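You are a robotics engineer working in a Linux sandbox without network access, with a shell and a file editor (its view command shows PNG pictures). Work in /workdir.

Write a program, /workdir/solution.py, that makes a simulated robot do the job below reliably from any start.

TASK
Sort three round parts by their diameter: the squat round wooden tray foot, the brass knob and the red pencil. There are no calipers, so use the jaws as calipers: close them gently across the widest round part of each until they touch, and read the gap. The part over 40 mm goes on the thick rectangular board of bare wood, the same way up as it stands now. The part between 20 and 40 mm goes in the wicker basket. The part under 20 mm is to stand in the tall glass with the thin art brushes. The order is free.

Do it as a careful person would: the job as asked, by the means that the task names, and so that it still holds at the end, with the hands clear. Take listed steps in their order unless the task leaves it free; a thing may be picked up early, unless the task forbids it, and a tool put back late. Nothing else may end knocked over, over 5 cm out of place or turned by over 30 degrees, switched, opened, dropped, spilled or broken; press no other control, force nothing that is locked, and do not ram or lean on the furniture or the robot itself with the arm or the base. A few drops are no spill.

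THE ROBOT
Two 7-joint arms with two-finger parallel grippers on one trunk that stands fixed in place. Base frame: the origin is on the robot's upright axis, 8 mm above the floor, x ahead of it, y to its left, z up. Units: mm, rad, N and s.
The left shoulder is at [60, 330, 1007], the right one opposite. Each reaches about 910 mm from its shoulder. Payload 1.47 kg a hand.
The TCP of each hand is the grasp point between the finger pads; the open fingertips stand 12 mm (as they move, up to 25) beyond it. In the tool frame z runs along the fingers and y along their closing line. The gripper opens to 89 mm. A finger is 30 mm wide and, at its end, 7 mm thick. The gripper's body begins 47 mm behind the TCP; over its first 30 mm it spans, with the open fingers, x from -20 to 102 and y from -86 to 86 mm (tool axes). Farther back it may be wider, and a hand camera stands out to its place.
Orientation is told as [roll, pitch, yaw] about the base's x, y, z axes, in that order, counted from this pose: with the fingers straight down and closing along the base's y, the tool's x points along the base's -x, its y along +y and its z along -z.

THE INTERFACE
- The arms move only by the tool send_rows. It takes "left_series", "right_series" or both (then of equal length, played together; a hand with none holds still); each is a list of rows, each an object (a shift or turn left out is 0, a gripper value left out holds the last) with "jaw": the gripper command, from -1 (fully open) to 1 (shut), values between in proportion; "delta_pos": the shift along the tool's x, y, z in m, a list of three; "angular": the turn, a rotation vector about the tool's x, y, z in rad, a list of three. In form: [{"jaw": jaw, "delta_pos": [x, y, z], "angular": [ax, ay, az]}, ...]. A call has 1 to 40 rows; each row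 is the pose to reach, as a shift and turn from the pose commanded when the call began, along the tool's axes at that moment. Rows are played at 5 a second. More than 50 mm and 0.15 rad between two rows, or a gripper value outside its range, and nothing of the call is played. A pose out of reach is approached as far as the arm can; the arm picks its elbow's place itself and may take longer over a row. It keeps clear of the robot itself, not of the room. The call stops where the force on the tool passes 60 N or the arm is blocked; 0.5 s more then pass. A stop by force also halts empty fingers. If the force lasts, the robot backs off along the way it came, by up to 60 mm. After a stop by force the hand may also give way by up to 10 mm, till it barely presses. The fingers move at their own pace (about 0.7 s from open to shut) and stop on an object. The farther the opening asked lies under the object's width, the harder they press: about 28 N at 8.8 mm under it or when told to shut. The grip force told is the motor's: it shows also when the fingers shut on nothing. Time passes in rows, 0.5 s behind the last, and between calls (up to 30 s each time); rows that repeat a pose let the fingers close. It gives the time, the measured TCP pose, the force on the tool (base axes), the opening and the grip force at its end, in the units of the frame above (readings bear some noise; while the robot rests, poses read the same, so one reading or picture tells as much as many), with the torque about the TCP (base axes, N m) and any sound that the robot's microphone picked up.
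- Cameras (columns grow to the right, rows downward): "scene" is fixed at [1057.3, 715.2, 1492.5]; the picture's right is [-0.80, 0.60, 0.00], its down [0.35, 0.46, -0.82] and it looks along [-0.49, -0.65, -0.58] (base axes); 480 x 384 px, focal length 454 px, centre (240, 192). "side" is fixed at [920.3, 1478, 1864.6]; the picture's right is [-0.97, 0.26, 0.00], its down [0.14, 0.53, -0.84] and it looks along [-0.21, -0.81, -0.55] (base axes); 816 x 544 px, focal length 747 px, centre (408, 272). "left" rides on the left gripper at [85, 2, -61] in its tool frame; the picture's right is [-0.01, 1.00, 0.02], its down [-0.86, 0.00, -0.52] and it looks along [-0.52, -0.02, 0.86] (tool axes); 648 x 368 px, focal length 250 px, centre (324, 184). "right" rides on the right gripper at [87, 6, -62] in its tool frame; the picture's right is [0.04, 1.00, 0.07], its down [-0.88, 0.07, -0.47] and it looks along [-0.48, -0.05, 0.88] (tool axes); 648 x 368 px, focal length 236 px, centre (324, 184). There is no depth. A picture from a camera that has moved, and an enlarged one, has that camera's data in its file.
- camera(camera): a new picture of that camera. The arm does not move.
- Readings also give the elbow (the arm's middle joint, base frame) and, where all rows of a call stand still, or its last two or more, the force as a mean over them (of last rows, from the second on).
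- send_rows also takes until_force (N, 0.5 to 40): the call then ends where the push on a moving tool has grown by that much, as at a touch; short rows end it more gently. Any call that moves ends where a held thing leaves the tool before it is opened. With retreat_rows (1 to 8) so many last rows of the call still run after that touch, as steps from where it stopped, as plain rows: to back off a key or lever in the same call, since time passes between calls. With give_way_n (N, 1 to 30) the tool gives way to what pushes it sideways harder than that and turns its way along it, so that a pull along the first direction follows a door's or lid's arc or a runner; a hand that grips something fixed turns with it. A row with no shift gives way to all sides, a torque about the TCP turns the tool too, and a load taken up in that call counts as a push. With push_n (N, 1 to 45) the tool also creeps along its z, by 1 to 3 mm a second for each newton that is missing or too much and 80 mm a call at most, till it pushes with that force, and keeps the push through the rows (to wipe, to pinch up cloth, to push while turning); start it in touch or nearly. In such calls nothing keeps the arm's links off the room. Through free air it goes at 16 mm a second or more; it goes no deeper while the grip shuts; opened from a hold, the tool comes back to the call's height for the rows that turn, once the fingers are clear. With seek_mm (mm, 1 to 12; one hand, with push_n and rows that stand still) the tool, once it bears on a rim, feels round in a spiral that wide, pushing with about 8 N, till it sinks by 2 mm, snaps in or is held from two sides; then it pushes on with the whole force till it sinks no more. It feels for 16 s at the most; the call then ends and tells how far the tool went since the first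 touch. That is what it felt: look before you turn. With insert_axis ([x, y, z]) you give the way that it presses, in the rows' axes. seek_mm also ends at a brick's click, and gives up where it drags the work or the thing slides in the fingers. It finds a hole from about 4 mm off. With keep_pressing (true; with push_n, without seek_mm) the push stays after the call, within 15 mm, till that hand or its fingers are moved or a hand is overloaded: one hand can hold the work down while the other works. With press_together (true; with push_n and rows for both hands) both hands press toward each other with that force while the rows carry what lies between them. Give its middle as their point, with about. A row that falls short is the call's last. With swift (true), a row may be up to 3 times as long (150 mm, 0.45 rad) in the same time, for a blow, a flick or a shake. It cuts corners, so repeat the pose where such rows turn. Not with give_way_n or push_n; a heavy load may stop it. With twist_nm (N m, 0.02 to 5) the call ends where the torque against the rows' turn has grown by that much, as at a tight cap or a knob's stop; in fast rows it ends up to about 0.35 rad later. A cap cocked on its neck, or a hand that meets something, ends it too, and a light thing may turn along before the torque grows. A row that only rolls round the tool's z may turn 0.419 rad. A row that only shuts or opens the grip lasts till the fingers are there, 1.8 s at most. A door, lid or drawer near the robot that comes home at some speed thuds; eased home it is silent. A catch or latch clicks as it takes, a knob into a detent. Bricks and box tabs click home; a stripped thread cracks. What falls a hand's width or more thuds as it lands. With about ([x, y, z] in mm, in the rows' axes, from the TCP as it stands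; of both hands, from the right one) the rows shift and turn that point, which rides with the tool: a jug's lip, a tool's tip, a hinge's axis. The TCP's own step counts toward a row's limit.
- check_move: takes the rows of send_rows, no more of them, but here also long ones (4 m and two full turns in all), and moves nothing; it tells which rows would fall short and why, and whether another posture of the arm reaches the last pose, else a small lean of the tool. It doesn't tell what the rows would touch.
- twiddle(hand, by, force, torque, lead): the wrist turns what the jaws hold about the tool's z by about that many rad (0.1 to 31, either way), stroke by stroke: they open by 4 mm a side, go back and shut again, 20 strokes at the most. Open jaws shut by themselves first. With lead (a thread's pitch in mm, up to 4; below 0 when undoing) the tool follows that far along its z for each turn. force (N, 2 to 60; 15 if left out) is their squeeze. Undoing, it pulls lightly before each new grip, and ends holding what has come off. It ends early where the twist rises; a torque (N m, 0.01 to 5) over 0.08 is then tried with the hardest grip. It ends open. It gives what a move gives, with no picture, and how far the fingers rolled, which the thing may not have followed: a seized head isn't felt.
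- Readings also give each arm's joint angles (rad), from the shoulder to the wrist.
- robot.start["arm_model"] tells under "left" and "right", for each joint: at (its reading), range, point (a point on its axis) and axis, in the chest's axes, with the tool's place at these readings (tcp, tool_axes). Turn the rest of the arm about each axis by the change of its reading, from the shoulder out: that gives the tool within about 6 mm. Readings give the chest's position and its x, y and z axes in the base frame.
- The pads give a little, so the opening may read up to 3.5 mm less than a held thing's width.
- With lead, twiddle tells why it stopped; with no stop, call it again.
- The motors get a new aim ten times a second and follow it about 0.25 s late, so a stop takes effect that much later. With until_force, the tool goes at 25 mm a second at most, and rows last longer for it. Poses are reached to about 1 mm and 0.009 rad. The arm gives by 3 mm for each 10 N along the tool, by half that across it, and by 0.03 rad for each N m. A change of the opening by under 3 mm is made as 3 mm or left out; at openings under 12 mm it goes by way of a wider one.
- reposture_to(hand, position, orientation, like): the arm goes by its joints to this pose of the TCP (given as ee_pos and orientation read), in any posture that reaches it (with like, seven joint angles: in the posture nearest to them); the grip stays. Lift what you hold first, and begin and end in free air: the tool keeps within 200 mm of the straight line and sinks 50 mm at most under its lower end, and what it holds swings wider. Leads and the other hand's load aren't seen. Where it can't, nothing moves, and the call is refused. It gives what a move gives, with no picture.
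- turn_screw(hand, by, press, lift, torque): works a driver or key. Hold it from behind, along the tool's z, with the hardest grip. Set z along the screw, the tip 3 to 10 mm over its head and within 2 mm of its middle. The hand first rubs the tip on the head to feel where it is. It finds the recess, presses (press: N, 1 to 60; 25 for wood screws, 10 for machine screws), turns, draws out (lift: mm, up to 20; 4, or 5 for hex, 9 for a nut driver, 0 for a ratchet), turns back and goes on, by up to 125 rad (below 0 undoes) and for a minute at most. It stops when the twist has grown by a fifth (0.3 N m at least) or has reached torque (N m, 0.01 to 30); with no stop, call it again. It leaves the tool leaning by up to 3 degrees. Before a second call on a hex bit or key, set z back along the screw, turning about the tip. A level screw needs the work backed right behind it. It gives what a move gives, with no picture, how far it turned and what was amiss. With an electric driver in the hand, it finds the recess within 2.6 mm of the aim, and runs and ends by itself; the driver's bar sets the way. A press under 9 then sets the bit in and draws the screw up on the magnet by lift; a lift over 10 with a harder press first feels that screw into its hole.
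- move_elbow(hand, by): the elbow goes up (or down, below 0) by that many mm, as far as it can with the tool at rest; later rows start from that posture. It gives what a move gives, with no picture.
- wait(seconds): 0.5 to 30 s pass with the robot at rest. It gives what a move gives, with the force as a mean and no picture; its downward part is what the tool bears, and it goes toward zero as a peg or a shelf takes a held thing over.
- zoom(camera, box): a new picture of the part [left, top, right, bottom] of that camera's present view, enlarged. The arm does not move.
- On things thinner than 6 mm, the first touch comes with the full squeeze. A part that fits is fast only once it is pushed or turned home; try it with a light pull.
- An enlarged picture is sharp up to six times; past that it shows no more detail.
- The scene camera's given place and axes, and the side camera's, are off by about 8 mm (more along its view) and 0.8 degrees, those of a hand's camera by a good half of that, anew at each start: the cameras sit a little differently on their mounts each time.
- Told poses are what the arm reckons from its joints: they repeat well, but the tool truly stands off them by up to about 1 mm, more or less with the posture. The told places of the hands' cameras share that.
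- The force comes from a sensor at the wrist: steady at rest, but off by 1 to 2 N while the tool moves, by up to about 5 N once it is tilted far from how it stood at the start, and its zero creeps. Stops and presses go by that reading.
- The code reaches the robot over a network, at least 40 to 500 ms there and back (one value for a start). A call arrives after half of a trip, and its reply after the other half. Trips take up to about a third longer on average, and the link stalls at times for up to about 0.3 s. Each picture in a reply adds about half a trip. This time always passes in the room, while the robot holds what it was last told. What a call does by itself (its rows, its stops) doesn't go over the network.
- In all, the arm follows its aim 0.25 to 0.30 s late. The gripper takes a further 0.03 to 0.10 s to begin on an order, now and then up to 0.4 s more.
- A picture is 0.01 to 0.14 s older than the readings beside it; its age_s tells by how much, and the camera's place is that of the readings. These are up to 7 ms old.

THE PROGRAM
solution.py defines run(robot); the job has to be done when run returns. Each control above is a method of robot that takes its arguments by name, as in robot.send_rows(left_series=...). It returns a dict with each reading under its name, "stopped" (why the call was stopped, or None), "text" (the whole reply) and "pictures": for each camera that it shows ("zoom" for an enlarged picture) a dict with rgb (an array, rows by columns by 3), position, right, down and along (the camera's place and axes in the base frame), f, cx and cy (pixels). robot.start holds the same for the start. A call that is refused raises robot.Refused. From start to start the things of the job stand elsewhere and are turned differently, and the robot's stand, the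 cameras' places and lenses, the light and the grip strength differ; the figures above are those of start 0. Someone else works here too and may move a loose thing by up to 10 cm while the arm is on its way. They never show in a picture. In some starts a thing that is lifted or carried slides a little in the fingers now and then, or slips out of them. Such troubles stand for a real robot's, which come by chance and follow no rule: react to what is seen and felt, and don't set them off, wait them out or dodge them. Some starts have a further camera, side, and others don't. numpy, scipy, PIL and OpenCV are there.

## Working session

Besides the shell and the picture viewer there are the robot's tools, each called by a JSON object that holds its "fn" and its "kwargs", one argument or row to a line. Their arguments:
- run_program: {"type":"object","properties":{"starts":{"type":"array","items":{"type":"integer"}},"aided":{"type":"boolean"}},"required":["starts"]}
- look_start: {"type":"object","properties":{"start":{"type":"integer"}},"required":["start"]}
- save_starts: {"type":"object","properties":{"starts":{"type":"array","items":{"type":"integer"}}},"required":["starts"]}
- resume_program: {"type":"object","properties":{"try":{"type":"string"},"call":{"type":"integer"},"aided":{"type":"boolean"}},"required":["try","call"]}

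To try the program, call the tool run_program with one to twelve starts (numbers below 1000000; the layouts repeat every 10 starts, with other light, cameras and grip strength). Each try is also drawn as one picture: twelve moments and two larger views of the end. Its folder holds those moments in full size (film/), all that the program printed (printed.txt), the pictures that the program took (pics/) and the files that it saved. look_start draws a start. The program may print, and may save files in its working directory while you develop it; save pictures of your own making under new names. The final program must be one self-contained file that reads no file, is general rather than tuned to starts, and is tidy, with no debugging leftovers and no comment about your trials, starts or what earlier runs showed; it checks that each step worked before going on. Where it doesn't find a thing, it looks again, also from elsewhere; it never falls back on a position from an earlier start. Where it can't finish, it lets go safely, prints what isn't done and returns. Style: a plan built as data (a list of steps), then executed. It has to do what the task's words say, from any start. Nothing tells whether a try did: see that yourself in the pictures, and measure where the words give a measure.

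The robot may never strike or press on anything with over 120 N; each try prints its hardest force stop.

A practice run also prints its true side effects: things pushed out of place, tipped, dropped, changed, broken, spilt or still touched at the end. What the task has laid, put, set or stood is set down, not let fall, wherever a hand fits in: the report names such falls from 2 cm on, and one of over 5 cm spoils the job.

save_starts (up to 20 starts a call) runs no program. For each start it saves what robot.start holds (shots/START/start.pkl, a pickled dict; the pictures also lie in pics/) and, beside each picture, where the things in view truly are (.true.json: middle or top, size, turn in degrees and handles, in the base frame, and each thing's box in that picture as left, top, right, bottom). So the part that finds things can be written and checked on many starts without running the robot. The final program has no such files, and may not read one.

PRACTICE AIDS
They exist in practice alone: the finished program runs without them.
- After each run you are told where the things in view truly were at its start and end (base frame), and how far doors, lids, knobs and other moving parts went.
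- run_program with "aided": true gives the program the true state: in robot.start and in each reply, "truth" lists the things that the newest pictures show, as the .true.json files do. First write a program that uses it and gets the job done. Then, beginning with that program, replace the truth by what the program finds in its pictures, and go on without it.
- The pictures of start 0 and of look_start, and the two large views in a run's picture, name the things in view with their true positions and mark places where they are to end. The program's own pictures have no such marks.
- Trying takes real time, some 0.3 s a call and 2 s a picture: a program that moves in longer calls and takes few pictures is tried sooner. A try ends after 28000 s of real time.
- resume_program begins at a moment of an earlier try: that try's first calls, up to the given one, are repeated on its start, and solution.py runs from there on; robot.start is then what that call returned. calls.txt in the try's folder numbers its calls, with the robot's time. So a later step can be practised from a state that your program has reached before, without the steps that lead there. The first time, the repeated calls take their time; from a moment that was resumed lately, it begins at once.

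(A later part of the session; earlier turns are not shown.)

```bash
cd /workdir; ls; wc -l src/*.py; cat src/a_head.py src/b_view.py src/c_cal.py
```

```text
_all.py
collect1.py
data
dev.py
dev_common.py
o1
o2
pics
runs
shots
solution.py
src
start0
t2.py
t3.py
t4.py
t5.py
t6.py
t7.py
t_cal.py
v
  106 src/a_head.py
   56 src/b_view.py
   90 src/c_cal.py
  306 src/d_find.py
   56 src/e_scene.py
  145 src/f_robot.py
  201 src/g_plan.py
  960 total
"""Sort three round parts by their diameter, with the jaws as calipers.

The hand cameras survey the bench, refine their own mounts and find the things by their shapes.
Each part is then gauged between the jaws and carried to the place that the reading calls for.
Lengths are in mm, angles in rad, and places in the base frame unless noted otherwise.
"""
import itertools
from dataclasses import dataclass, field, replace

import cv2
import numpy as np
from scipy import ndimage, optimize
from scipy.spatial.transform import Rotation

HANDS = ("left", "right")
SIDE = {"left": 1, "right": -1}
OTHER = {"left": "right", "right": "left"}
UP = np.array([0.0, 0.0, 1.0])
FINGERS_DOWN = np.diag([-1.0, 1.0, -1.0])
FULL_OPENING = 88.7


class Failure(Exception):
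    """A step did not work out."""


# ---------------------------------------------------------------- geometry

def norm(v):
    return np.linalg.norm(v, axis=-1)


def unit(v):
    v = np.asarray(v, float)
    return v / np.maximum(norm(v), 1e-9)[..., None]


def heading(angle):
    """Level unit vector, or vectors, at this angle about the upright."""
    return np.stack([np.cos(angle), np.sin(angle), np.zeros_like(angle)], -1)


def bearing(v):
    return np.arctan2(v[..., 1], v[..., 0])


def wrap(angle):
    return (angle + np.pi) % (2 * np.pi) - np.pi


def turn(rotvec):
    return Rotation.from_rotvec(rotvec).as_matrix()


def tool_axes(azimuth, tilt):
    """Jaws level, the camera on the azimuth's side, the fingers leaning that way by tilt."""
    x = np.cos(tilt) * heading(azimuth) + np.sin(tilt) * UP
    z = np.sin(tilt) * heading(azimuth) - np.cos(tilt) * UP
    return np.c_[x, np.cross(z, x), z]


@dataclass
class Pose:
    pos: np.ndarray
    axes: np.ndarray

    def to_base(self, points):
        return self.pos + np.asarray(points) @ self.axes.T

    def to_local(self, points):
        return (np.asarray(points) - self.pos) @ self.axes

    def shifted(self, by):
        return Pose(self.pos + by, self.axes)

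    def at_height(self, z):
        return Pose(np.r_[self.pos[:2], z], self.axes)

    def turn_to(self, other):
        return Rotation.from_matrix(self.axes.T @ other.axes).as_rotvec()

    def steps_to(self, other, shift, angle):
        """Evenly spaced poses up to the other one, at most shift and angle apart."""
        way, swing = other.pos - self.pos, self.turn_to(other)
        count = int(np.ceil(max(norm(way) / shift, norm(swing) / angle, 1e-6)))
        shares = np.arange(1, count + 1) / count
        return [Pose(self.pos + share * way, self.axes @ turned)
                for share, turned in zip(shares, turn(shares[:, None] * swing))]


def fingertip(opening):
    """How far the fingertips stand beyond the TCP; they swing on links 55 mm long."""
    return np.sqrt(55.0 ** 2 - (opening / 2 - 8.9) ** 2) - 30.0


def finger_boxes(opening):
    """Pads, their backs, knuckles and outer links as (x, y, z) ranges in the tool frame."""
    half, tip = opening / 2, fingertip(opening)
    one = [((-16, 16), (half, half + 7), (tip - 41, tip)),
           ((-8, 8), (half + 7, half + 13), (tip - 41, tip - 7)),
           ((-13, 13), (min(half + 4, 20), half + 19), (-47, tip - 41)),
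           ((-6, 6), (half + 19, half + 36), (tip - 72, tip - 50)),
           ((-6, 6), (half + 36, 56 + 0.69 * half), (tip - 90, tip - 59))]
    return one + [(x, (-y[1], -y[0]), z) for x, y, z in one]


# ---------------------------------------------------------------- pictures

@dataclass
class Grid:
    """Square cells on a level plane; rows run along x, columns along y."""
    low: np.ndarray
    high: np.ndarray
    step: float

    @classmethod
    def around(cls, centre, reach, step):
        return cls(centre[:2] - reach, centre[:2] + reach, step)

    def points(self, z):
        x, y = np.meshgrid(*(np.arange(a, b, self.step) for a, b in zip(self.low, self.high)), indexing="ij")
        return np.dstack([x, y, np.full_like(x, z, float)]).astype(np.float32)

    def place(self, cells, z):
        xy = self.low + np.asarray(cells, float) * self.step
        return np.concatenate([xy, np.full_like(xy[..., :1], z)], -1)


class View:
    """A picture from a hand's camera, with the camera's place."""

    def __init__(self, picture, hand, tool, opening, mount=np.zeros(6)):
        self.hand, self.tool, self.rgb, self.f = hand, tool, picture["rgb"], picture["f"]
        self.centre = np.array([picture["cx"], picture["cy"]]) - 0.5
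        self.told = Pose(np.array(picture["position"]), np.c_[picture["right"], picture["down"], picture["along"]])
        self.correct(mount)
        self.tone = cv2.GaussianBlur(np.log(self.rgb.astype(np.float32) + 16), (0, 0), 0.6)
        clear = np.ones(self.rgb.shape[:2], np.uint8)
        for box in finger_boxes(opening)[:3] + finger_boxes(opening)[5:8]:
            corners = tool.to_base(list(itertools.product(*(np.array(box) + (-4, 4)))))
            cv2.fillConvexPoly(clear, cv2.convexHull(self.project(corners).astype(np.int32)), 0)
        self.clear = clear

    def correct(self, mount):
        """Shift and turn the told camera place by the error of its mount."""
        self.eye = Pose(self.told.to_base(mount[:3]), self.told.axes @ turn(mount[3:]))

    def project(self, points):
        local = self.eye.to_local(points)
        return self.centre + self.f * local[..., :2] / np.maximum(local[..., 2:], 1.0)

    def rays(self, pixels):
        flat = (np.asarray(pixels) - self.centre) / self.f
        return unit(np.concatenate([flat, np.ones_like(flat[..., :1])], -1) @ self.eye.axes.T)

    def sample(self, points):
        """Logarithmic colours at a 2-D array of points, and which of the points are in sight."""
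        pixels = self.project(points).astype(np.float32)
        return (cv2.remap(self.tone, pixels, None, cv2.INTER_LINEAR, borderMode=cv2.BORDER_REPLICATE),
                cv2.remap(self.clear, pixels, None, cv2.INTER_NEAREST) > 0)


# ---------------------------------------------------------------- camera mounts and bench height

WORKSPACE = Grid(np.array([380.0, -760.0]), np.array([1060.0, 700.0]), 1.6)
USUAL_BENCH = 800.0


def blur(image, cells):
    return cv2.GaussianBlur(image.astype(np.float32), (0, 0), cells)


def disc(cells):
    return cv2.getStructuringElement(cv2.MORPH_ELLIPSE, (2 * cells + 1,) * 2)


def shrink(mask, cells):
    return cv2.erode(mask.astype(np.uint8), disc(cells)) > 0


def grow(mask, cells):
    return cv2.dilate(mask.astype(np.uint8), disc(cells)) > 0


def texture(view, points, cells, noise):
    """Brightness at the points with its local contrast evened out, and which points are in sight."""
    tone, seen = view.sample(points)
    grey = tone.mean(2) - blur(tone.mean(2), cells)
    return seen * grey / (np.sqrt(blur(grey * grey, cells + 2)) + noise), seen


def features(view):
    flat, seen = texture(view, WORKSPACE.points(USUAL_BENCH), 10, 0.02)
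    image = np.clip(128 + 50 * flat, 0, 255).astype(np.uint8)
    sift = cv2.SIFT_create(1500, contrastThreshold=0.02, enable_precise_upscale=True)
    spots = list({s.pt: s for s in sift.detect(image, shrink(seen, 4).astype(np.uint8))}.values())
    for spot in spots:
        spot.angle = 0
    spots, codes = sift.compute(image, spots)
    return view.project(WORKSPACE.place(np.reshape([s.pt[::-1] for s in spots], (-1, 2)), USUAL_BENCH)), codes


def cross_rays(a, b, pixels_a, pixels_b):
    """By how many pixels the rays of two views miss each other, and where they come nearest."""
    ray_a, ray_b, base = a.rays(pixels_a), b.rays(pixels_b), b.eye.pos - a.eye.pos
    normal = np.cross(ray_a, ray_b)
    depth = (np.cross(base, ray_b) * normal).sum(1) / np.maximum((normal ** 2).sum(1), 1e-12)
    miss = a.f * (normal @ base) / np.hypot(norm(np.cross(base, ray_a)), norm(np.cross(base, ray_b)))
    return miss, a.eye.pos + depth[:, None] * ray_a


def calibrate(views):
    """Correct the views so that the rays to matched features meet; gives each mount's error."""
    pairs = []
    found = [(view, *features(view)) for view in views]
    for (a, pixels_a, codes_a), (b, pixels_b, codes_b) in itertools.combinations(found, 2):
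        if min(len(pixels_a), len(pixels_b)) < 2:
            continue
        index = np.array([(best.queryIdx, best.trainIdx) for best, second in cv2.BFMatcher().knnMatch(codes_a, codes_b, 2)
                          if best.distance < 0.75 * second.distance], int).reshape(-1, 2)
        index = index[abs(cross_rays(a, b, pixels_a[index[:, 0]], pixels_b[index[:, 1]])[0]) < 12]
        pairs.append((a, b, pixels_a[index[:, 0]], pixels_b[index[:, 1]]))

    def mounts(x):
        return dict(zip(HANDS, x.reshape(2, 6) * [4, 4, 9, 0.008, 0.008, 0.008]))

    def misses(x):
        for view in views:
            view.correct(mounts(x)[view.hand])
        return np.concatenate([cross_rays(*pair)[0] for pair in pairs] + [0.1 * x])

    x = np.zeros(12)
    for scale in (2, 0.5, 0.3):
        x = optimize.least_squares(misses, x, loss="cauchy", f_scale=scale).x
    if (abs(misses(x)) < 0.4).sum() < 100:
        raise Failure("the hand cameras show too little to check their mounts")
    return mounts(x)


def bench_height(views):
    """The height at which the views, laid flat, agree over the largest area."""
    def agreement(z, step):
        points = replace(WORKSPACE, step=step).points(z)
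        flats = [texture(view, points, 2, 0.002) for view in views]
        count = sum(seen.astype(int) for _, seen in flats)
        products = sum(flat for flat, _ in flats) ** 2 - sum(flat ** 2 for flat, _ in flats)
        return (products / np.maximum(count * (count - 1), 12)).mean()

    rough = max(USUAL_BENCH + np.arange(-70, 71, 7), key=lambda z: agreement(z, 6))
    return float(max(rough + np.arange(-9, 7), key=lambda z: agreement(z, 3)))
```

```bash
cd /workdir; cat src/d_find.py src/e_scene.py
```

```text
# ---------------------------------------------------------------- finding the things

@dataclass
class Thing:
    """What is known of a thing; pos is the middle of its underside."""
    name: str
    pos: np.ndarray
    radius: float
    height: float
    length: float = 0.0
    yaw: float = 0.0
    score: float = 0.0

    @property
    def axis(self):
        return heading(self.yaw)

    @property
    def top(self):
        return self.pos + self.height * UP


FERRULE_SHARE, POINT_SHARE = 0.142, 0.078  # of a pencil's length, at either end of its red shaft
AROUND = heading(np.linspace(0, 2 * np.pi, 48, endpoint=False))


def outline(thing, view):
    """Points round the thing's outline in this view, in order."""
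    if thing.name in ("foot", "knob"):
        rounding = 0.5 * thing.radius
        middle = thing.top - rounding * UP
        ray = unit(middle - view.eye.pos)
        normals = unit(AROUND - np.outer(AROUND @ ray, ray))
        return middle + rounding * normals + (thing.radius - rounding) * unit(normals * [1, 1, 0])
    if thing.name == "board":
        corners = np.array([(1, 1), (-1, 1), (-1, -1), (1, -1), (1, 1)]) * (thing.length / 2, thing.radius)
        edge = np.vstack([np.linspace(a, b, 18, endpoint=False) for a, b in itertools.pairwise(corners)])
        return thing.top + edge @ [thing.axis, np.cross(UP, thing.axis)]
    count = 160 if thing.name == "basket" else 72
    return thing.top + thing.radius * heading(np.linspace(0, 2 * np.pi, count, endpoint=False))


def steepness(view, points):
    """Weight of a view for these points: views from straight above count the most."""
    return unit(view.eye.pos - points)[..., 2] ** 2


def outline_evidence(thing, view, faint):
    """How plainly the outline shows at each of its points, from -1 to 1, and which are in sight."""
    points = outline(thing, view)
    rays = points - view.eye.pos
    along = unit(np.roll(points, -1, 0) - np.roll(points, 1, 0))
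    out = unit(np.cross(rays, along))
    if thing.name == "basket":
        tone, seen = view.sample(points + np.array([-12, -8, -4, 4, 8, 12])[:, None, None] * out)
        step = tone[3:].mean(0) - tone[:3].mean(0)
        strength = 2 * step[:, 1] - step[:, 0]
        return strength / (abs(strength) + 2 * faint), seen.all(0)
    pixel = (rays @ view.eye.axes[:, 2:]) / view.f
    if thing.name == "glass":
        reach = 1.2 + 1.6 * pixel
        tone, seen = view.sample(np.array([points + reach * out, points - reach * out, points]))
        strength = (tone[:2] - tone[2]).mean(2).min(0)
        return strength / (abs(strength) + faint), seen.all(0)
    tone, seen = view.sample(points + 1.3 * pixel * np.array([out, -out, 3 * out, -3 * out, along, -along]))
    step = tone[0] - tone[1]
    across = np.maximum(1.5 * norm(step) - 0.5 * ((tone[2] - tone[3]) * unit(step)).sum(1), 0)
    lengthwise = norm(tone[4] - tone[5])
    return (across - lengthwise) / (across + lengthwise + faint), seen.all(0)


def outline_score(thing, views, faint=0.06):
    """Mean evidence over the part of the outline in sight; less where little of it is."""
    evidence, seen = np.array([outline_evidence(thing, view, faint) for view in views]).swapaxes(0, 1)
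    weights = np.array([steepness(view, thing.top) for view in views])
    return weights @ (evidence * seen).mean(1) / max(weights @ seen.mean(1), 0.35 * weights.sum())


def refine(thing, views, shift=2.0, **steps):
    """Fit the thing's place, and the measures named in steps, to its outline in the views."""
    def changed(x):
        measures = {name: getattr(thing, name) + step * by for (name, step), by in zip(steps.items(), x[2:])}
        return replace(thing, pos=thing.pos + shift * np.r_[x[:2], 0], **measures)

    start = np.vstack([np.zeros(2 + len(steps)), np.eye(2 + len(steps))])
    fit = optimize.minimize(lambda x: -outline_score(changed(x), views, 0.25), start[0], method="Nelder-Mead",
                            options={"initial_simplex": start, "xatol": 0.05, "fatol": 1e-3, "maxfev": 250})
    return replace(changed(fit.x), score=outline_score(changed(fit.x), views))


def edge_field(views, grid, z):
    """Edges that the views agree on at this height, as (cos, sin) of twice their normal's angle."""
    points = grid.points(z)
    total, weight = 0.0, 0.0
    for view in views:
        tone, seen = view.sample(points)
        dx, dy = cv2.Sobel(tone, -1, 0, 1, scale=0.25), cv2.Sobel(tone, -1, 1, 0, scale=0.25)
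        xx, yy, xy = (np.einsum("ijk,ijk->ij", a, b) for a, b in ((dx, dx), (dy, dy), (dx, dy)))
        share = seen * cv2.resize(steepness(view, points[::8, ::8]), seen.shape[::-1]).astype(np.float32)
        total += np.array([xx - yy, 2 * xy]) * (share / (xx + yy + 0.06 ** 2))
        weight += share
    return total / np.maximum(weight, 0.2 * len(views))


def match_outline(edges, offsets, angles):
    """Mean agreement of a (cos, sin) field with the angles along an outline, put at every cell."""
    half = int(abs(offsets).max()) + 2
    kernels = np.zeros((2, 2 * half + 1, 2 * half + 1), np.float32)
    for kernel, part in zip(kernels, (np.cos, np.sin)):
        np.add.at(kernel, tuple(np.round(offsets[:, :2] + half).astype(int).T), part(angles) / len(angles))
    return sum(cv2.filter2D(e, -1, k, borderType=cv2.BORDER_CONSTANT) for e, k in zip(edges, kernels))


def match_ring(edges, radius, order=2):
    angles = np.linspace(0, 2 * np.pi, 180, endpoint=False)
    return match_outline(edges, radius * heading(angles), order * angles)


def best_matches(grid, options, count):
    """The best separate places from pairs of a thing and its score map."""
    things, best, which = [], -np.inf, 0
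    for thing, scores in options:
        which, best = np.where(scores > best, len(things), which), np.maximum(scores, best)
        things.append(thing)
    peaks = np.argwhere(best == ndimage.maximum_filter(best, int(40 / grid.step)))
    peaks = peaks[np.argsort(-best[tuple(peaks.T)])[:count]]
    return [replace(things[which[i, j]], pos=grid.place((i, j), things[0].pos[2]), score=best[i, j]) for i, j in peaks]


def flat_map(views, points):
    """The median colour of the points over the views, once these are evened out; NaN out of sight."""
    samples = [view.sample(points) for view in views]
    stack = np.array([np.where(seen[..., None], tone, np.nan) for tone, seen in samples])

    def median(values):
        count = np.isfinite(values).sum(0, keepdims=True)
        return np.take_along_axis(np.sort(values, 0), np.r_[np.maximum(count - 1, 0) // 2, count // 2], 0).mean(0)

    casts = median((stack - median(stack))[:, ::3, ::3].reshape(len(views), -1, 3).swapaxes(0, 1))
    return median(stack - casts[:, None, None])


def face(thing, views):
    """How much the brightness varies over a round part's top, and how much yellower than pink it is."""
    spots = thing.top - 0.25 * thing.radius * UP + np.linspace(0.15, 0.7, 5)[:, None, None] * thing.radius * AROUND
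    tones = [tone[seen] for tone, seen in (view.sample(spots) for view in views) if seen.mean() > 0.6]
    return np.median([(t[:, 1].std(), (t[:, 1] - t[:, 2]).mean()) for t in tones], 0) if tones else np.full(2, np.nan)


def plainest(things, least):
    """The thing with the best score, if that is good enough."""
    return max((thing for thing in things if thing.score > least), key=lambda thing: thing.score, default=None)


def find_foot(views, grid, z):
    edges = edge_field(views, grid, z + 14)
    options = ((Thing("foot", z * UP, r, 1.13 * r), match_ring(edges, r / grid.step)) for r in (21, 22.5, 24, 25.5))
    found = (refine(thing, views, radius=1, height=2) for thing in best_matches(grid, options, 4))
    return plainest((t for t in found if 19 < t.radius < 28 and face(t, views)[0] < 0.14), 0.35)


def find_knob(views, grid, z):
    edges = edge_field(views, grid, z + 20)
    options = ((Thing("knob", z * UP, r, 27), match_ring(edges, r / grid.step)) for r in (13, 14.5, 16, 17.5))
    found = (refine(thing, views, radius=1, height=2) for thing in best_matches(grid, options, 5))
    return plainest((t for t in found if 11 < t.radius < 20 and (face(t, views) > (0.1, 0.22)).all()), 0.3)


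def find_board(views, grid, z):
    grid = replace(grid, step=3.0)
    edges = np.array([blur(e, 0.8) for e in edge_field(views, grid, z + 18)])

    def option(yaw, scale):
        thing = Thing("board", z * UP, 60 * scale, 18, 200 * scale, yaw)
        edge = outline(thing, None)
        along = np.roll(edge, -1, 0) - edge
        return thing, match_outline(edges, (edge + along / 2) / grid.step, 2 * bearing(along) + np.pi)

    def wooden(thing):
        tone = flat_map(views, np.linspace(thing.top, outline(thing, None), 12)[5:-1])
        tone = tone[np.isfinite(tone[..., 0])]
        return len(tone) > 0 and np.median(tone[:, 0]) > np.log(100) and np.median(tone[:, 0] - tone[:, 2]) > 0.12

    options = itertools.starmap(option, itertools.product(np.radians(np.arange(0, 180, 3)), (0.93, 1, 1.07)))
    found = (refine(t, views, radius=2, length=4, yaw=0.02, height=2) for t in best_matches(grid, options, 3) if wooden(t))
    return plainest((t for t in found if 10 < t.height < 30), 0.4)


def find_glass(views, grid, z):
    grid = replace(grid, step=2.0)

    def options():
        for height in range(128, 181, 4):
            edges = edge_field(views, grid, z + height)
            for radius in (0.195 * height, 0.208 * height, 0.22 * height):
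                yield Thing("glass", z * UP, radius, height), match_ring(edges, radius / grid.step)

    found = (refine(thing, views, 1.0, radius=1, height=2) for thing in best_matches(grid, options(), 4))
    return plainest((t for t in found if 0.17 < t.radius / t.height < 0.25), 0.15)


def find_basket(views, grid, z):
    """A wide ring that is dark brown inside and lighter outside."""
    grid = replace(grid, step=4.0)

    def options():
        for height in (70, 82, 94):
            slopes, count = 0.0, 0
            for view in views:
                tone, seen = view.sample(grid.points(z + height))
                light = blur(2 * tone[..., 1] - tone[..., 0], 1.5)
                slope = np.array(np.gradient(light))
                slopes, count = slopes + seen * slope / (np.hypot(*slope) + 0.05), count + seen
            slopes = (slopes / np.maximum(count, 0.4 * len(views))).astype(np.float32)
            for radius in range(115, 181, 5):
                yield Thing("basket", z * UP, radius, height), match_ring(slopes, radius / grid.step, 1)

    return plainest((refine(thing, views, 4, radius=4, height=6) for thing in best_matches(grid, options(), 2)), 0.5)


def redness(tone):
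    return np.nan_to_num(tone[..., 0] - tone[..., 1]).astype(np.float32)


def trace_pencil(rough, views):
    """Follow the red shaft to its ends; the pencil's axis runs from the ferrule to the point."""
    along, across = np.arange(-150.0, 150), np.arange(-10, 10.1, 0.5)
    centre, yaw = rough.pos + rough.radius * UP, rough.yaw
    for _ in range(3):
        axis, side = heading(yaw), heading(yaw + np.pi / 2)
        tone = flat_map(views, centre + along[:, None, None] * axis + across[:, None] * side)
        red = redness(tone)
        red = np.maximum(red - np.maximum(red[:, :4].mean(1), red[:, -4:].mean(1))[:, None], 0)
        profile = ndimage.uniform_filter1d(red, 7).max(1)
        gain = np.r_[0, np.cumsum(profile - 0.45 * np.median(profile[110:190]))]
        last = np.argmax(gain - np.minimum.accumulate(gain))
        first = np.argmin(gain[:last + 1])
        if not 108 < last - first < 170:
            return replace(rough, score=0)
        weights = red[first:last] ** 2 + 1e-9
        slope, offset = np.polyfit(along[first:last], weights @ across / weights.sum(1), 1, w=profile[first:last])
        middle = along[first:last].mean()
        centre, yaw = centre + middle * axis + (offset + slope * middle) * side, yaw + slope
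    warmth = np.pad(np.nan_to_num(tone[:, 18:23, 0] - tone[:, 18:23, 2], nan=0.25).mean(1), 10, "edge")
    if warmth[first + 2:first + 7].mean() > warmth[last + 13:last + 18].mean():
        yaw += np.pi
    length = (last - first) / (1 - FERRULE_SHARE - POINT_SHARE)
    centre = centre - heading(yaw) * length * (FERRULE_SHARE - POINT_SHARE) / 2
    return replace(rough, pos=centre - rough.radius * UP, yaw=wrap(yaw), length=length,
                   score=np.percentile(profile[first:last], 25))


def find_pencil(views, grid, z):
    ridges = np.minimum(cv2.morphologyEx(redness(flat_map(views, grid.points(z + 5))), cv2.MORPH_TOPHAT, disc(5)), 0.35)
    offsets = np.dstack(np.mgrid[-40:41, -40:41]) * grid.step

    def option(yaw):
        along, across = abs(offsets @ heading(yaw)[:2]), abs(offsets @ heading(yaw + np.pi / 2)[:2])
        core, flanks = (along < 58) & (across < 2.5), (along < 58) & (abs(across - 9) < 2)
        return Thing("pencil", z * UP, 4, 8, yaw=yaw), cv2.filter2D(ridges, -1, core / core.sum() - flanks / flanks.sum())

    roughs = best_matches(grid, map(option, np.radians(np.arange(0, 180, 3))), 5)
    return plainest((trace_pencil(rough, views) for rough in roughs if rough.score > 0.08), 0.15)


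def find_brushes(views, glass):
    """Points along the brushes: the lines leaning on the glass's rim that look dark in nearly all views."""
    angles, leans = np.radians(np.arange(0, 360, 5)), np.array([0.06, 0.1, 0.14, 0.2])
    rest = glass.top + (glass.radius - 7) * heading(angles)
    slant = UP + leans[:, None, None] * heading(angles)
    points = (rest + slant * np.linspace(-0.35, 0.15, 16)[:, None, None, None] * glass.height).reshape(16, -1, 3)
    total, weight = 0.0, 1e-6
    for view in views:
        tone, seen = view.sample(points)
        if seen.mean() > 0.9:
            green = tone[..., 1]
            dark = np.clip((np.percentile(green, 75) - green - 0.1) / 0.4, 0, 1).mean(0)
            total, weight = total + steepness(view, glass.top) * np.log(dark + 0.1), weight + steepness(view, glass.top)
    scores = (np.exp(total / weight) - np.full(points.shape[1], 0.1)).reshape(len(leans), -1)
    taken = scores.max(0) > 0.5 * scores.max()
    slant = slant[max(1, scores[:, taken].sum(1).argmax()), taken]
    return (rest[taken] + slant * np.linspace(-0.9, 0.6, 31)[:, None, None] * glass.height).reshape(-1, 3)


def map_bench(views, grid, z):
    """The bench top's outline, and the cells on it whose colour departs from the top's smooth shading."""
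    tone = blur(flat_map(views, grid.points(z + 10)), 0.7)
    smooth = shrink(norm(np.dstack(np.gradient(tone, axis=(0, 1)))) < 0.05, 2)
    tint = np.nan_to_num(tone) @ np.array([[1, -1, 0], [0, 1, -1], [0.06, 0.06, 0.06]]).T
    x, y = np.indices(smooth.shape) / max(smooth.shape)
    terms = np.dstack([x ** 0, x, y, x * x, x * y, y * y])
    labels, _ = ndimage.label(smooth)
    bare = labels == 1 + np.bincount(labels.ravel(), minlength=2)[1:].argmax()
    for count in (1, 3, 3, 6, 6):
        shading = terms[..., :count] @ np.linalg.lstsq(terms[bare][:, :count], tint[bare], rcond=None)[0]
        departure = norm(tint - shading)
        bare = smooth & (departure < max(0.045, np.median(departure[bare])))
    hull = cv2.convexHull(np.argwhere(grow(shrink(bare, 8), 11)).astype(np.int32))[:, 0]
    inside = cv2.fillConvexPoly(np.zeros(bare.shape, np.uint8), hull[:, ::-1].copy(), 1)
    return grid.place(hull, z), grid.place(np.argwhere(grow(shrink(shrink(inside, 2) & ~bare, 7), 4)), z)


FINDERS = {"foot": find_foot, "knob": find_knob, "pencil": find_pencil,
           "board": find_board, "basket": find_basket, "glass": find_glass}


# ---------------------------------------------------------------- the bench as the planner sees it

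def ring(centre, radius, spacing):
    return centre + radius * heading(np.linspace(0, 2 * np.pi, int(2 * np.pi * radius / spacing) + 1, endpoint=False))


def surface(thing):
    """Points on the thing, close enough together to keep a hand off it."""
    if thing.name == "pencil":
        return thing.top + np.outer(np.linspace(-0.5, 0.5, 30) * thing.length, thing.axis)
    if thing.name == "board":
        return np.linspace(thing.top, outline(thing, None), 7).reshape(-1, 3)
    if thing.name == "basket":
        profile, spacing = [(0.55, 0.2), (0.68, 0.45), (0.8, 0.75), (0.87, 1.05), (0.94, 1.1), (1, 1.05), (1, 0.85)], 12
    elif thing.name == "glass":
        profile, spacing = [(0.93, 1.01), (1.04, 1.01)] + [(0.84 + 0.09 * h, h) for h in np.arange(0.1, 1, 0.06)], 5
    else:
        profile, spacing = [(1, 0.3), (1, 0.75), (0.6, 1), (0, 1)], 6
    return np.vstack([ring(thing.pos + h * thing.height * UP, r * thing.radius, spacing) for r, h in profile])


def level_distance(thing, points):
    """How far the points lie outside the thing's footprint; negative inside."""
    offset = (points - thing.pos) * [1, 1, 0]
    if not thing.length:
        return norm(offset) - thing.radius
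    return np.maximum(abs(offset @ thing.axis) - thing.length / 2, abs(offset @ np.cross(UP, thing.axis)) - thing.radius)


@dataclass
class Scene:
    z: float = USUAL_BENCH
    things: dict = field(default_factory=dict)
    border: np.ndarray = None
    clutter: np.ndarray = None
    brushes: np.ndarray = None

    def chart(self, views):
        """Note the bench's edge, the brushes, and whatever lies about besides the things of the job."""
        self.border, cells = map_bench(views, replace(WORKSPACE, step=3.0), self.z)
        cells = np.unique(np.round(cells[:, :2] / 12) * 12, axis=0)
        cells = np.c_[cells, np.full(len(cells), self.z)]
        for thing in self.things.values():
            cells = cells[level_distance(thing, cells) > 25 + 0.4 * thing.height]
        self.clutter = np.vstack([cells + height * UP for height in (20, 45, 70)])
        self.brushes = find_brushes(views, self.things["glass"]) if "glass" in self.things else np.zeros((0, 3))

    def obstacles(self, *without):
        solids = [surface(thing) for name, thing in self.things.items() if name not in without]
        return np.vstack(solids + [self.brushes] + ([] if "clutter" in without else [self.clutter]))

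    def inset(self, point):
        """How far inside the bench's edge a point lies."""
        return cv2.pointPolygonTest(self.border[:, :2].astype(np.float32), (float(point[0]), float(point[1])), True)
```

```bash
cd /workdir; cat src/f_robot.py src/g_plan.py
```

```text
# ---------------------------------------------------------------- the robot

HAND_BOXES = [((-25, 31), (-51, 51), (-85, -47)), ((-38, 38), (-51, 51), (-185, -85)),  # body
              ((-57, -30), (-17, 17), (-121, -80)),  # box on its back
              ((30, 115), (-25, 25), (-130, -47))]  # camera and bracket
WRIST_BEHIND_TCP, WRIST_OFFSET, STRETCHED_ARM, LINK_RADIUS = 247.0, 76.0, 649.0, 50.0


def segment_distance(points, a, b):
    share = np.clip((points - a) @ (b - a) / max((b - a) @ (b - a), 1e-9), 0, 1)
    return norm(points - a - share[:, None] * (b - a))


def hand_clearance(pose, opening, obstacles):
    """Distance from the hand and its wrist to the nearest obstacle, up to 60 mm."""
    local = pose.to_local(obstacles)
    local = local[(abs(local - (30, 0, -130)) < (145, 146, 220)).all(1)]
    boxes = np.array(finger_boxes(opening) + HAND_BOXES)
    outside = np.maximum(abs(local[:, None] - boxes.mean(2)) - np.ptp(boxes, axis=2) / 2, 0)
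    wrist = segment_distance(local, -190 * UP, -WRIST_BEHIND_TCP * UP) - LINK_RADIUS
    return min(np.sqrt(np.einsum("ijk,ijk->ij", outside, outside).min(initial=3600)), wrist.min(initial=60))


class Arm:
    """Kinematics of one arm."""

    def __init__(self, model, chest):
        self.at, self.limits = np.array(model["at"]), np.array(model["range"])
        self.points, self.axes = chest.to_base(model["point"]), np.array(model["axis"]) @ chest.axes.T
        self.tool = Pose(chest.to_base(model["tcp"]), chest.axes @ np.array(model["tool_axes"]).T)
        self.shoulder = self.points[0]

    def forward(self, joints):
        """A point on each joint's axis, the axes, and the tool's pose."""
        frame, points, axes = Pose(np.zeros(3), np.eye(3)), [], []
        for point, axis, turned in zip(self.points, self.axes, turn(self.axes * (joints - self.at)[:, None])):
            points.append(frame.to_base(point))
            axes.append(frame.axes @ axis)
            frame = Pose(points[-1] - frame.axes @ turned @ point, frame.axes @ turned)
        return np.array(points), np.array(axes), Pose(frame.to_base(self.tool.pos), frame.axes @ self.tool.axes)

    def solve(self, joints, goal):
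        """The nearby posture for this pose with the elbow up and a little out, and its joints' places."""
        for _ in range(4):
            points, axes, tool = self.forward(joints)
            jacobian = np.c_[np.cross(axes, tool.pos - points) / 300, axes].T
            error = np.r_[(goal.pos - tool.pos) / 300, tool.axes @ tool.turn_to(goal)]
            drift = np.eye(7)[2] * 0.15 * (-0.35 - joints[2])
            step = drift + jacobian.T @ np.linalg.solve(jacobian @ jacobian.T + 1e-3 * np.eye(6), error - jacobian @ drift)
            joints = np.clip(joints + step / max(1, abs(step).max() / 0.4), *self.limits.T)
        return joints, points

    def spare_reach(self, pose):
        """How much farther the arm could stretch at this pose."""
        x, y, z = pose.to_local(self.shoulder)
        return STRETCHED_ARM - np.hypot(np.hypot(x, y) - WRIST_OFFSET, z + WRIST_BEHIND_TCP)

    def outward(self, pose):
        return bearing(pose.to_base(-WRIST_BEHIND_TCP * UP) - self.shoulder)

    def twist(self, pose):
        """The hand's turn about the upright against the arm; the last joint ends just short of half a turn."""
        return wrap(bearing(pose.axes[:, 1]) + np.pi / 2 - self.outward(pose))

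    def swing(self, start, end, places):
        """Poses at these places that turn evenly from start to end, the way round that the wrist allows."""
        angle = self.outward(end) + self.twist(end) - self.outward(start) - self.twist(start)
        rest = start.turn_to(Pose(end.pos, turn(-angle * UP) @ end.axes))
        return [Pose(place, turn(share * angle * UP) @ start.axes @ turn(share * rest))
                for place, share in zip(places, np.linspace(0, 1, len(places)))]


def densify(start, path, shift, angle):
    return [pose for a, b in itertools.pairwise([start, *path]) for pose in a.steps_to(b, shift, angle)]


class Rig:
    """The robot's controls in terms of poses in the base frame."""

    def __init__(self, robot):
        self.robot, self.reading = robot, robot.start
        chest = Pose(np.array(self.reading["chest position"]), np.array(self.reading["chest axes"]).T)
        self.arms = {hand: Arm(self.reading["arm_model"][hand], chest) for hand in HANDS}
        self.mounts = {hand: np.zeros(6) for hand in HANDS}

    def pose(self, hand):
        axes = Rotation.from_euler("xyz", self.reading[f"{hand}_orientation"]).as_matrix() @ FINGERS_DOWN
        return Pose(np.array(self.reading[f"{hand}_ee_pos"]), axes)

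    def joints(self, hand):
        return np.array(self.reading[f"{hand}_joint angles"])

    def opening(self, hand):
        return self.reading[f"{hand}_width"]

    def squeeze(self, hand):
        return self.reading[f"{hand}_gripper_force"]

    def rows(self, hand, poses):
        start = self.pose(hand)
        return [{"delta_pos": (start.to_local(pose.pos) / 1000).tolist(), "angular": start.turn_to(pose).tolist()}
                for pose in poses]

    def move(self, paths, shift=40.0, **options):
        """Take each named hand along its path; gives the reason if the robot stopped on the way."""
        paths = {hand: densify(self.pose(hand), path, shift, 0.13) for hand, path in paths.items()}
        count = max(map(len, paths.values()))
        for chunk in np.array_split(np.arange(count), (count + 38) // 39):
            series = {f"{hand}_series": self.rows(hand, [path[min(i, len(path) - 1)] for i in [*chunk, chunk[-1]]])
                      for hand, path in paths.items()}
            self.reading = self.robot.send_rows(**series, **options)
            if self.reading["stopped"]:
                return self.reading["stopped"]
        return None

    def reaches(self, hand, path):
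        reply = self.robot.check_move(**{f"{hand}_series": self.rows(hand, path)})
        return "every row is in reach" in reply["text"]

    def reposture(self, hand, pose):
        """Go by the joints to this pose, with the elbow up and the wrist in the middle of its range."""
        orientation = Rotation.from_matrix(pose.axes @ FINGERS_DOWN).as_euler("xyz")
        self.reading = self.robot.reposture_to(hand=hand, position=pose.pos.tolist(), orientation=orientation.tolist(),
                                               like=[0, -0.6, 0, 1.7, 0, 1, 0])

    def set_jaws(self, hand, *openings):
        """Drive the jaws through these openings, one a row."""
        rows = [{"jaw": float(np.clip(1 - 2 * opening / FULL_OPENING, -1, 1))} for opening in (*openings, openings[-1])]
        self.reading = self.robot.send_rows(**{f"{hand}_series": rows})

    def view(self, hand, picture):
        return View(picture, hand, self.pose(hand), self.opening(hand), self.mounts[hand])

    def look(self, hand):
        return self.view(hand, self.robot.camera(camera=hand)["pictures"][hand])

    def zoom(self, view, point, reach):
        """The part of a present view that lies within reach of the point, enlarged."""
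        size = np.array(view.rgb.shape[1::-1])
        share = np.clip(2 * reach * view.f / max(view.eye.to_local(point)[2], 1) / size[1], 1 / 6, 1)
        corner = np.clip(view.project(point) - share * size / 2, 0, (1 - share) * size)
        box = np.r_[corner, corner + share * size].astype(int).tolist()
        return self.view(view.hand, self.robot.zoom(camera=view.hand, box=box)["pictures"]["zoom"])


# ---------------------------------------------------------------- planning grips and ways

HOVER = 55.0  # how far above a grip the hand takes its last look


def place_for(diameter):
    """The sorting rule."""
    return "board" if diameter > 40 else "basket" if diameter >= 20 else "glass"


@dataclass
class Grip:
    """A way to take a part, with the hand's pose once the jaws are shut on it."""
    hand: str
    part: Thing
    pose: Pose
    azimuth: float
    tilt: float
    opening: float  # of the jaws as they come down
    gap: float  # between the fingertips and what the part rests on
    base: np.ndarray  # in the tool frame: the point of the part that is set down
    crown: np.ndarray  # in the tool frame: its other end
    cost: float = 0.0

    def clearance(self, pose, obstacles):
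        """Distance from the carried part to the nearest obstacle."""
        ends = pose.to_base([self.base, self.crown])
        if not self.part.length:
            ends[0] = ends[1] = ends.mean(0)
        return segment_distance(obstacles, *ends).min(initial=100) - self.part.radius


@dataclass
class Drop:
    """A way to set a part down: the hand's pose as the part lands, and from how far above it comes."""
    pose: Pose
    rise: float
    cost: float
    short: float = 0.0  # by how much the hand has to stop above that pose


def shortfall(value, wanted):
    """A cost that grows from 0, at the wanted value, to 1 at none."""
    return max(0.0, 1 - value / wanted) ** 2


def pinch_pose(spot, floor, axes, width, inset):
    """The pose with the pads' lowest corner at the floor height and the spot so far inside their lower side."""
    corner = np.array([-16, 0, fingertip(width)])
    depth = (spot[2] - floor - inset * axes[2, 0]) / axes[2, 2]
    return Pose(spot - axes @ (corner + (inset, 0, depth)), axes)


def round_grips(hand, part):
    """Level jaws across the widest part, from all sides; leaning the hand adds reach."""
    spot, gap = part.top - 0.55 * part.radius * UP, 2.0 if part.name == "foot" else 5.0
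    for tilt, azimuth in itertools.product(np.radians([0, 12, 22, 32, 42]), np.radians(np.arange(-180, 180, 15))):
        pose = pinch_pose(spot, part.pos[2] + gap, tool_axes(azimuth, tilt), 2 * part.radius, 16 - 12 * tilt)
        yield Grip(hand, part, pose, azimuth, tilt, 2 * part.radius + 22, gap, *pose.to_local([part.pos, part.top]),
                   cost=1.5 * tilt ** 2)


def pencil_grips(hand, part):
    """At either end, the hand leaning along the pencil, so that it can later hang it down into the glass."""
    for sense, tilt in itertools.product((1, -1), np.radians([25, 35, 43, 50])):
        azimuth, ahead, centre = bearing(sense * part.axis), sense * part.axis, part.pos + part.radius * UP
        margin = 0.1 * part.length if sense > 0 else POINT_SHARE * part.length + 8
        pose = pinch_pose(centre - (part.length / 2 - margin) * ahead, part.pos[2] + 0.3, tool_axes(azimuth, tilt), 8, 2.5)
        ends = pose.to_local([centre + part.length / 2 * ahead, centre - part.length / 2 * ahead])
        yield Grip(hand, part, pose, azimuth, tilt, 26.0, 0.3, *ends, cost=0.15 * (sense < 0) + 2 * (tilt - 0.7) ** 2)


def level_drops(arm, grip, target, obstacles):
    """Set the part down as it stood, near the middle of the board or of the basket's floor."""
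    on_board = target.name == "board"
    middle = target.top if on_board else target.pos + 8 * UP
    nearer = unit((arm.shoulder - middle) * [1, 1, 0])
    for off, azimuth in itertools.product((0, 20), np.radians(np.arange(-180, 180, 15))):
        axes = tool_axes(azimuth, grip.tilt)
        pose = Pose(middle + off * nearer - axes @ grip.base, axes)
        if arm.spare_reach(pose) > 8 and (room := hand_clearance(pose, grip.opening, obstacles)) > 8:
            yield Drop(pose, 40, off / 100 + shortfall(room, 30) + shortfall(arm.spare_reach(pose), 60)
                       + 0.05 * abs(arm.twist(pose) - arm.twist(grip.pose)) + 0.03 * arm.twist(pose) ** 2)


def glass_drops(arm, grip, glass, obstacles):
    """Stand the pencil upright in the free half of the glass, with the hand clear of the rim and the brushes."""
    near = obstacles[level_distance(glass, obstacles) < 40]
    floor = glass.pos + 0.09 * glass.height * UP
    spots = np.vstack([ring(floor, radius, 5) for radius in (0, 4, 8, 12)])
    rooms = norm((spots[:, None] - near)[..., :2]).min(1) - grip.part.radius
    near = near[near[:, 2] > glass.top[2] - 25]
    for azimuth in np.radians(np.arange(-180, 180, 10)):
        axes = tool_axes(azimuth, grip.tilt - np.pi / 2)
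        best = np.argmax(np.minimum(rooms, 13) - 0.4 * (spots - floor) @ heading(azimuth))
        pose = Pose(spots[best] - axes @ grip.base, axes)
        rise = glass.top[2] + 25 - floor[2]
        reach = min(arm.spare_reach(pose), arm.spare_reach(pose.shifted(rise * UP)))
        for short in (0, 6, 12, 17) if reach > 8 and rooms[best] > 3 else ():
            room = hand_clearance(pose.shifted(short * UP), 16, near)
            if room > 2:
                yield Drop(pose, rise, 3 * shortfall(room, 10) + 0.5 * (short / 15) ** 2 + shortfall(reach, 50)
                           + shortfall(np.pi - abs(arm.twist(pose)), 0.6), short)


class Planner:
    """Chooses grips, set-down poses and the ways between them."""

    def __init__(self, rig, scene):
        self.rig, self.scene = rig, scene

    def grips(self, part):
        """The possible grips of either hand on the part, best first."""
        solids, options = self.scene.obstacles(part.name, "clutter"), []
        solids = solids[solids[:, 2] > part.pos[2] + 3]
        for hand, arm in self.rig.arms.items():
            for grip in (pencil_grips if part.length else round_grips)(hand, part):
                reach = arm.spare_reach(grip.pose)
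                if reach < 8:
                    continue
                room = min(hand_clearance(grip.pose.shifted(up * UP), grip.opening, solids) for up in (0, 45))
                if room > 3:
                    grip.cost += (3 * shortfall(room, 25) + shortfall(reach, 50) + 0.03 * arm.twist(grip.pose) ** 2
                                  + 2 * shortfall(hand_clearance(grip.pose, grip.opening, self.scene.clutter), 12))
                    options.append(grip)
        return sorted(options, key=lambda grip: grip.cost)

    def drops(self, grip, target):
        """The possible ways to set the gripped part down there, best first."""
        obstacles = self.scene.obstacles(grip.part.name, "board", "clutter")
        options = glass_drops if target == "glass" else level_drops
        return sorted(options(self.rig.arms[grip.hand], grip, self.scene.things[target], obstacles), key=lambda d: d.cost)

    def sweep(self, hand, joints, start, path, opening, obstacles, margin, grip=None):
        """The posture at the path's end, or None if the hand, the forearm or the load comes too near to something."""
        arm = self.rig.arms[hand]

        def room(pose):
            return min(hand_clearance(pose, opening, obstacles), grip.clearance(pose, obstacles) if grip else np.inf)

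        ends = [(pose.pos, room(pose)) for pose in (start, path[-1])]
        poses = densify(start, path, 25, 0.13)
        for pose in poses:
            wanted = min(margin, *(0.6 * free - 1 + 0.05 * norm(pose.pos - pos) for pos, free in ends))
            if arm.spare_reach(pose) < 5 or room(pose) < wanted:
                return None
            if grip and pose.to_base(grip.base)[2] < self.scene.z + 15:
                return None
        for pose in poses:
            joints, points = arm.solve(joints, pose)
            links = [points[3], points[4] + 77 * unit(points[3] - points[4]), points[4], pose.to_base(-WRIST_BEHIND_TCP * UP)]
            if min(segment_distance(obstacles, a, b).min() for a, b in itertools.pairwise(links)) < LINK_RADIUS + 12:
                return None
        return joints

    def route(self, hand, joints, start, end, opening, grip=None):
        """A clear way between two poses and the posture at its end: high up for an empty hand, low with a load."""
        arm, z = self.rig.arms[hand], self.scene.z
        obstacles = self.scene.obstacles(*([grip.part.name] if grip else []))
        aside = np.cross(UP, unit((end.pos - start.pos) * [1, 1, 0]))
        options = sorted(itertools.product((60, 110, 160, 220, 290, 350, 420, 490), (0, 70, -70, 140, -140)),
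                         key=lambda option: abs(option[0] - (0 if grip else 350)) + 0.5 * abs(option[1]))
        for height, detour in options:
            first, last = (pose.at_height(max(pose.pos[2], z + height)).pos for pose in (start, end))
            middle = (first + last) / 2 + detour * aside
            if grip and detour and self.scene.inset(middle) < 40:
                continue
            path = arm.swing(start, end, [*np.linspace(first, middle, 4), *np.linspace(middle, last, 4)[1:]]) + [end]
            posture = self.sweep(hand, joints, start, path, opening, obstacles, 22, grip)
            if posture is not None:
                return path, posture
        return None, None

    def carry(self, grip, joints, start, drop):
        return self.route(grip.hand, joints, start, drop.pose.shifted(drop.rise * UP), 2 * grip.part.radius, grip)[0]

    def pick(self, part, target):
        """The best grip from which the part can be brought to the target, and the way to just above it."""
        options = []
        for grip in self.grips(part):
            if len(options) > 40 and grip.cost > min(option[0] for option in options):
                break
            options += [(grip.cost + drop.cost, grip, drop) for drop in self.drops(grip, target)[:12:3]]
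        for _, grip, drop in sorted(options, key=lambda option: option[0])[:60]:
            hand, above = grip.hand, grip.pose.shifted(HOVER * UP)
            way, joints = self.route(hand, self.rig.joints(hand), self.rig.pose(hand), above, grip.opening)
            onward = way and self.carry(grip, joints, above, drop)
            if onward and self.rig.reaches(hand, [*way, grip.pose, *onward, drop.pose]):
                return grip, way
        return None, None

    def put(self, grip, target):
        """The best way to set the held part down at the target, and the way to just above it."""
        hand = grip.hand
        for drop in self.drops(grip, target)[:25]:
            way = self.carry(grip, self.rig.joints(hand), self.rig.pose(hand), drop)
            if way and self.rig.reaches(hand, [*way, drop.pose]):
                return drop, way
        raise Failure(f"no clear way for the {grip.part.name} to the {target}")
```

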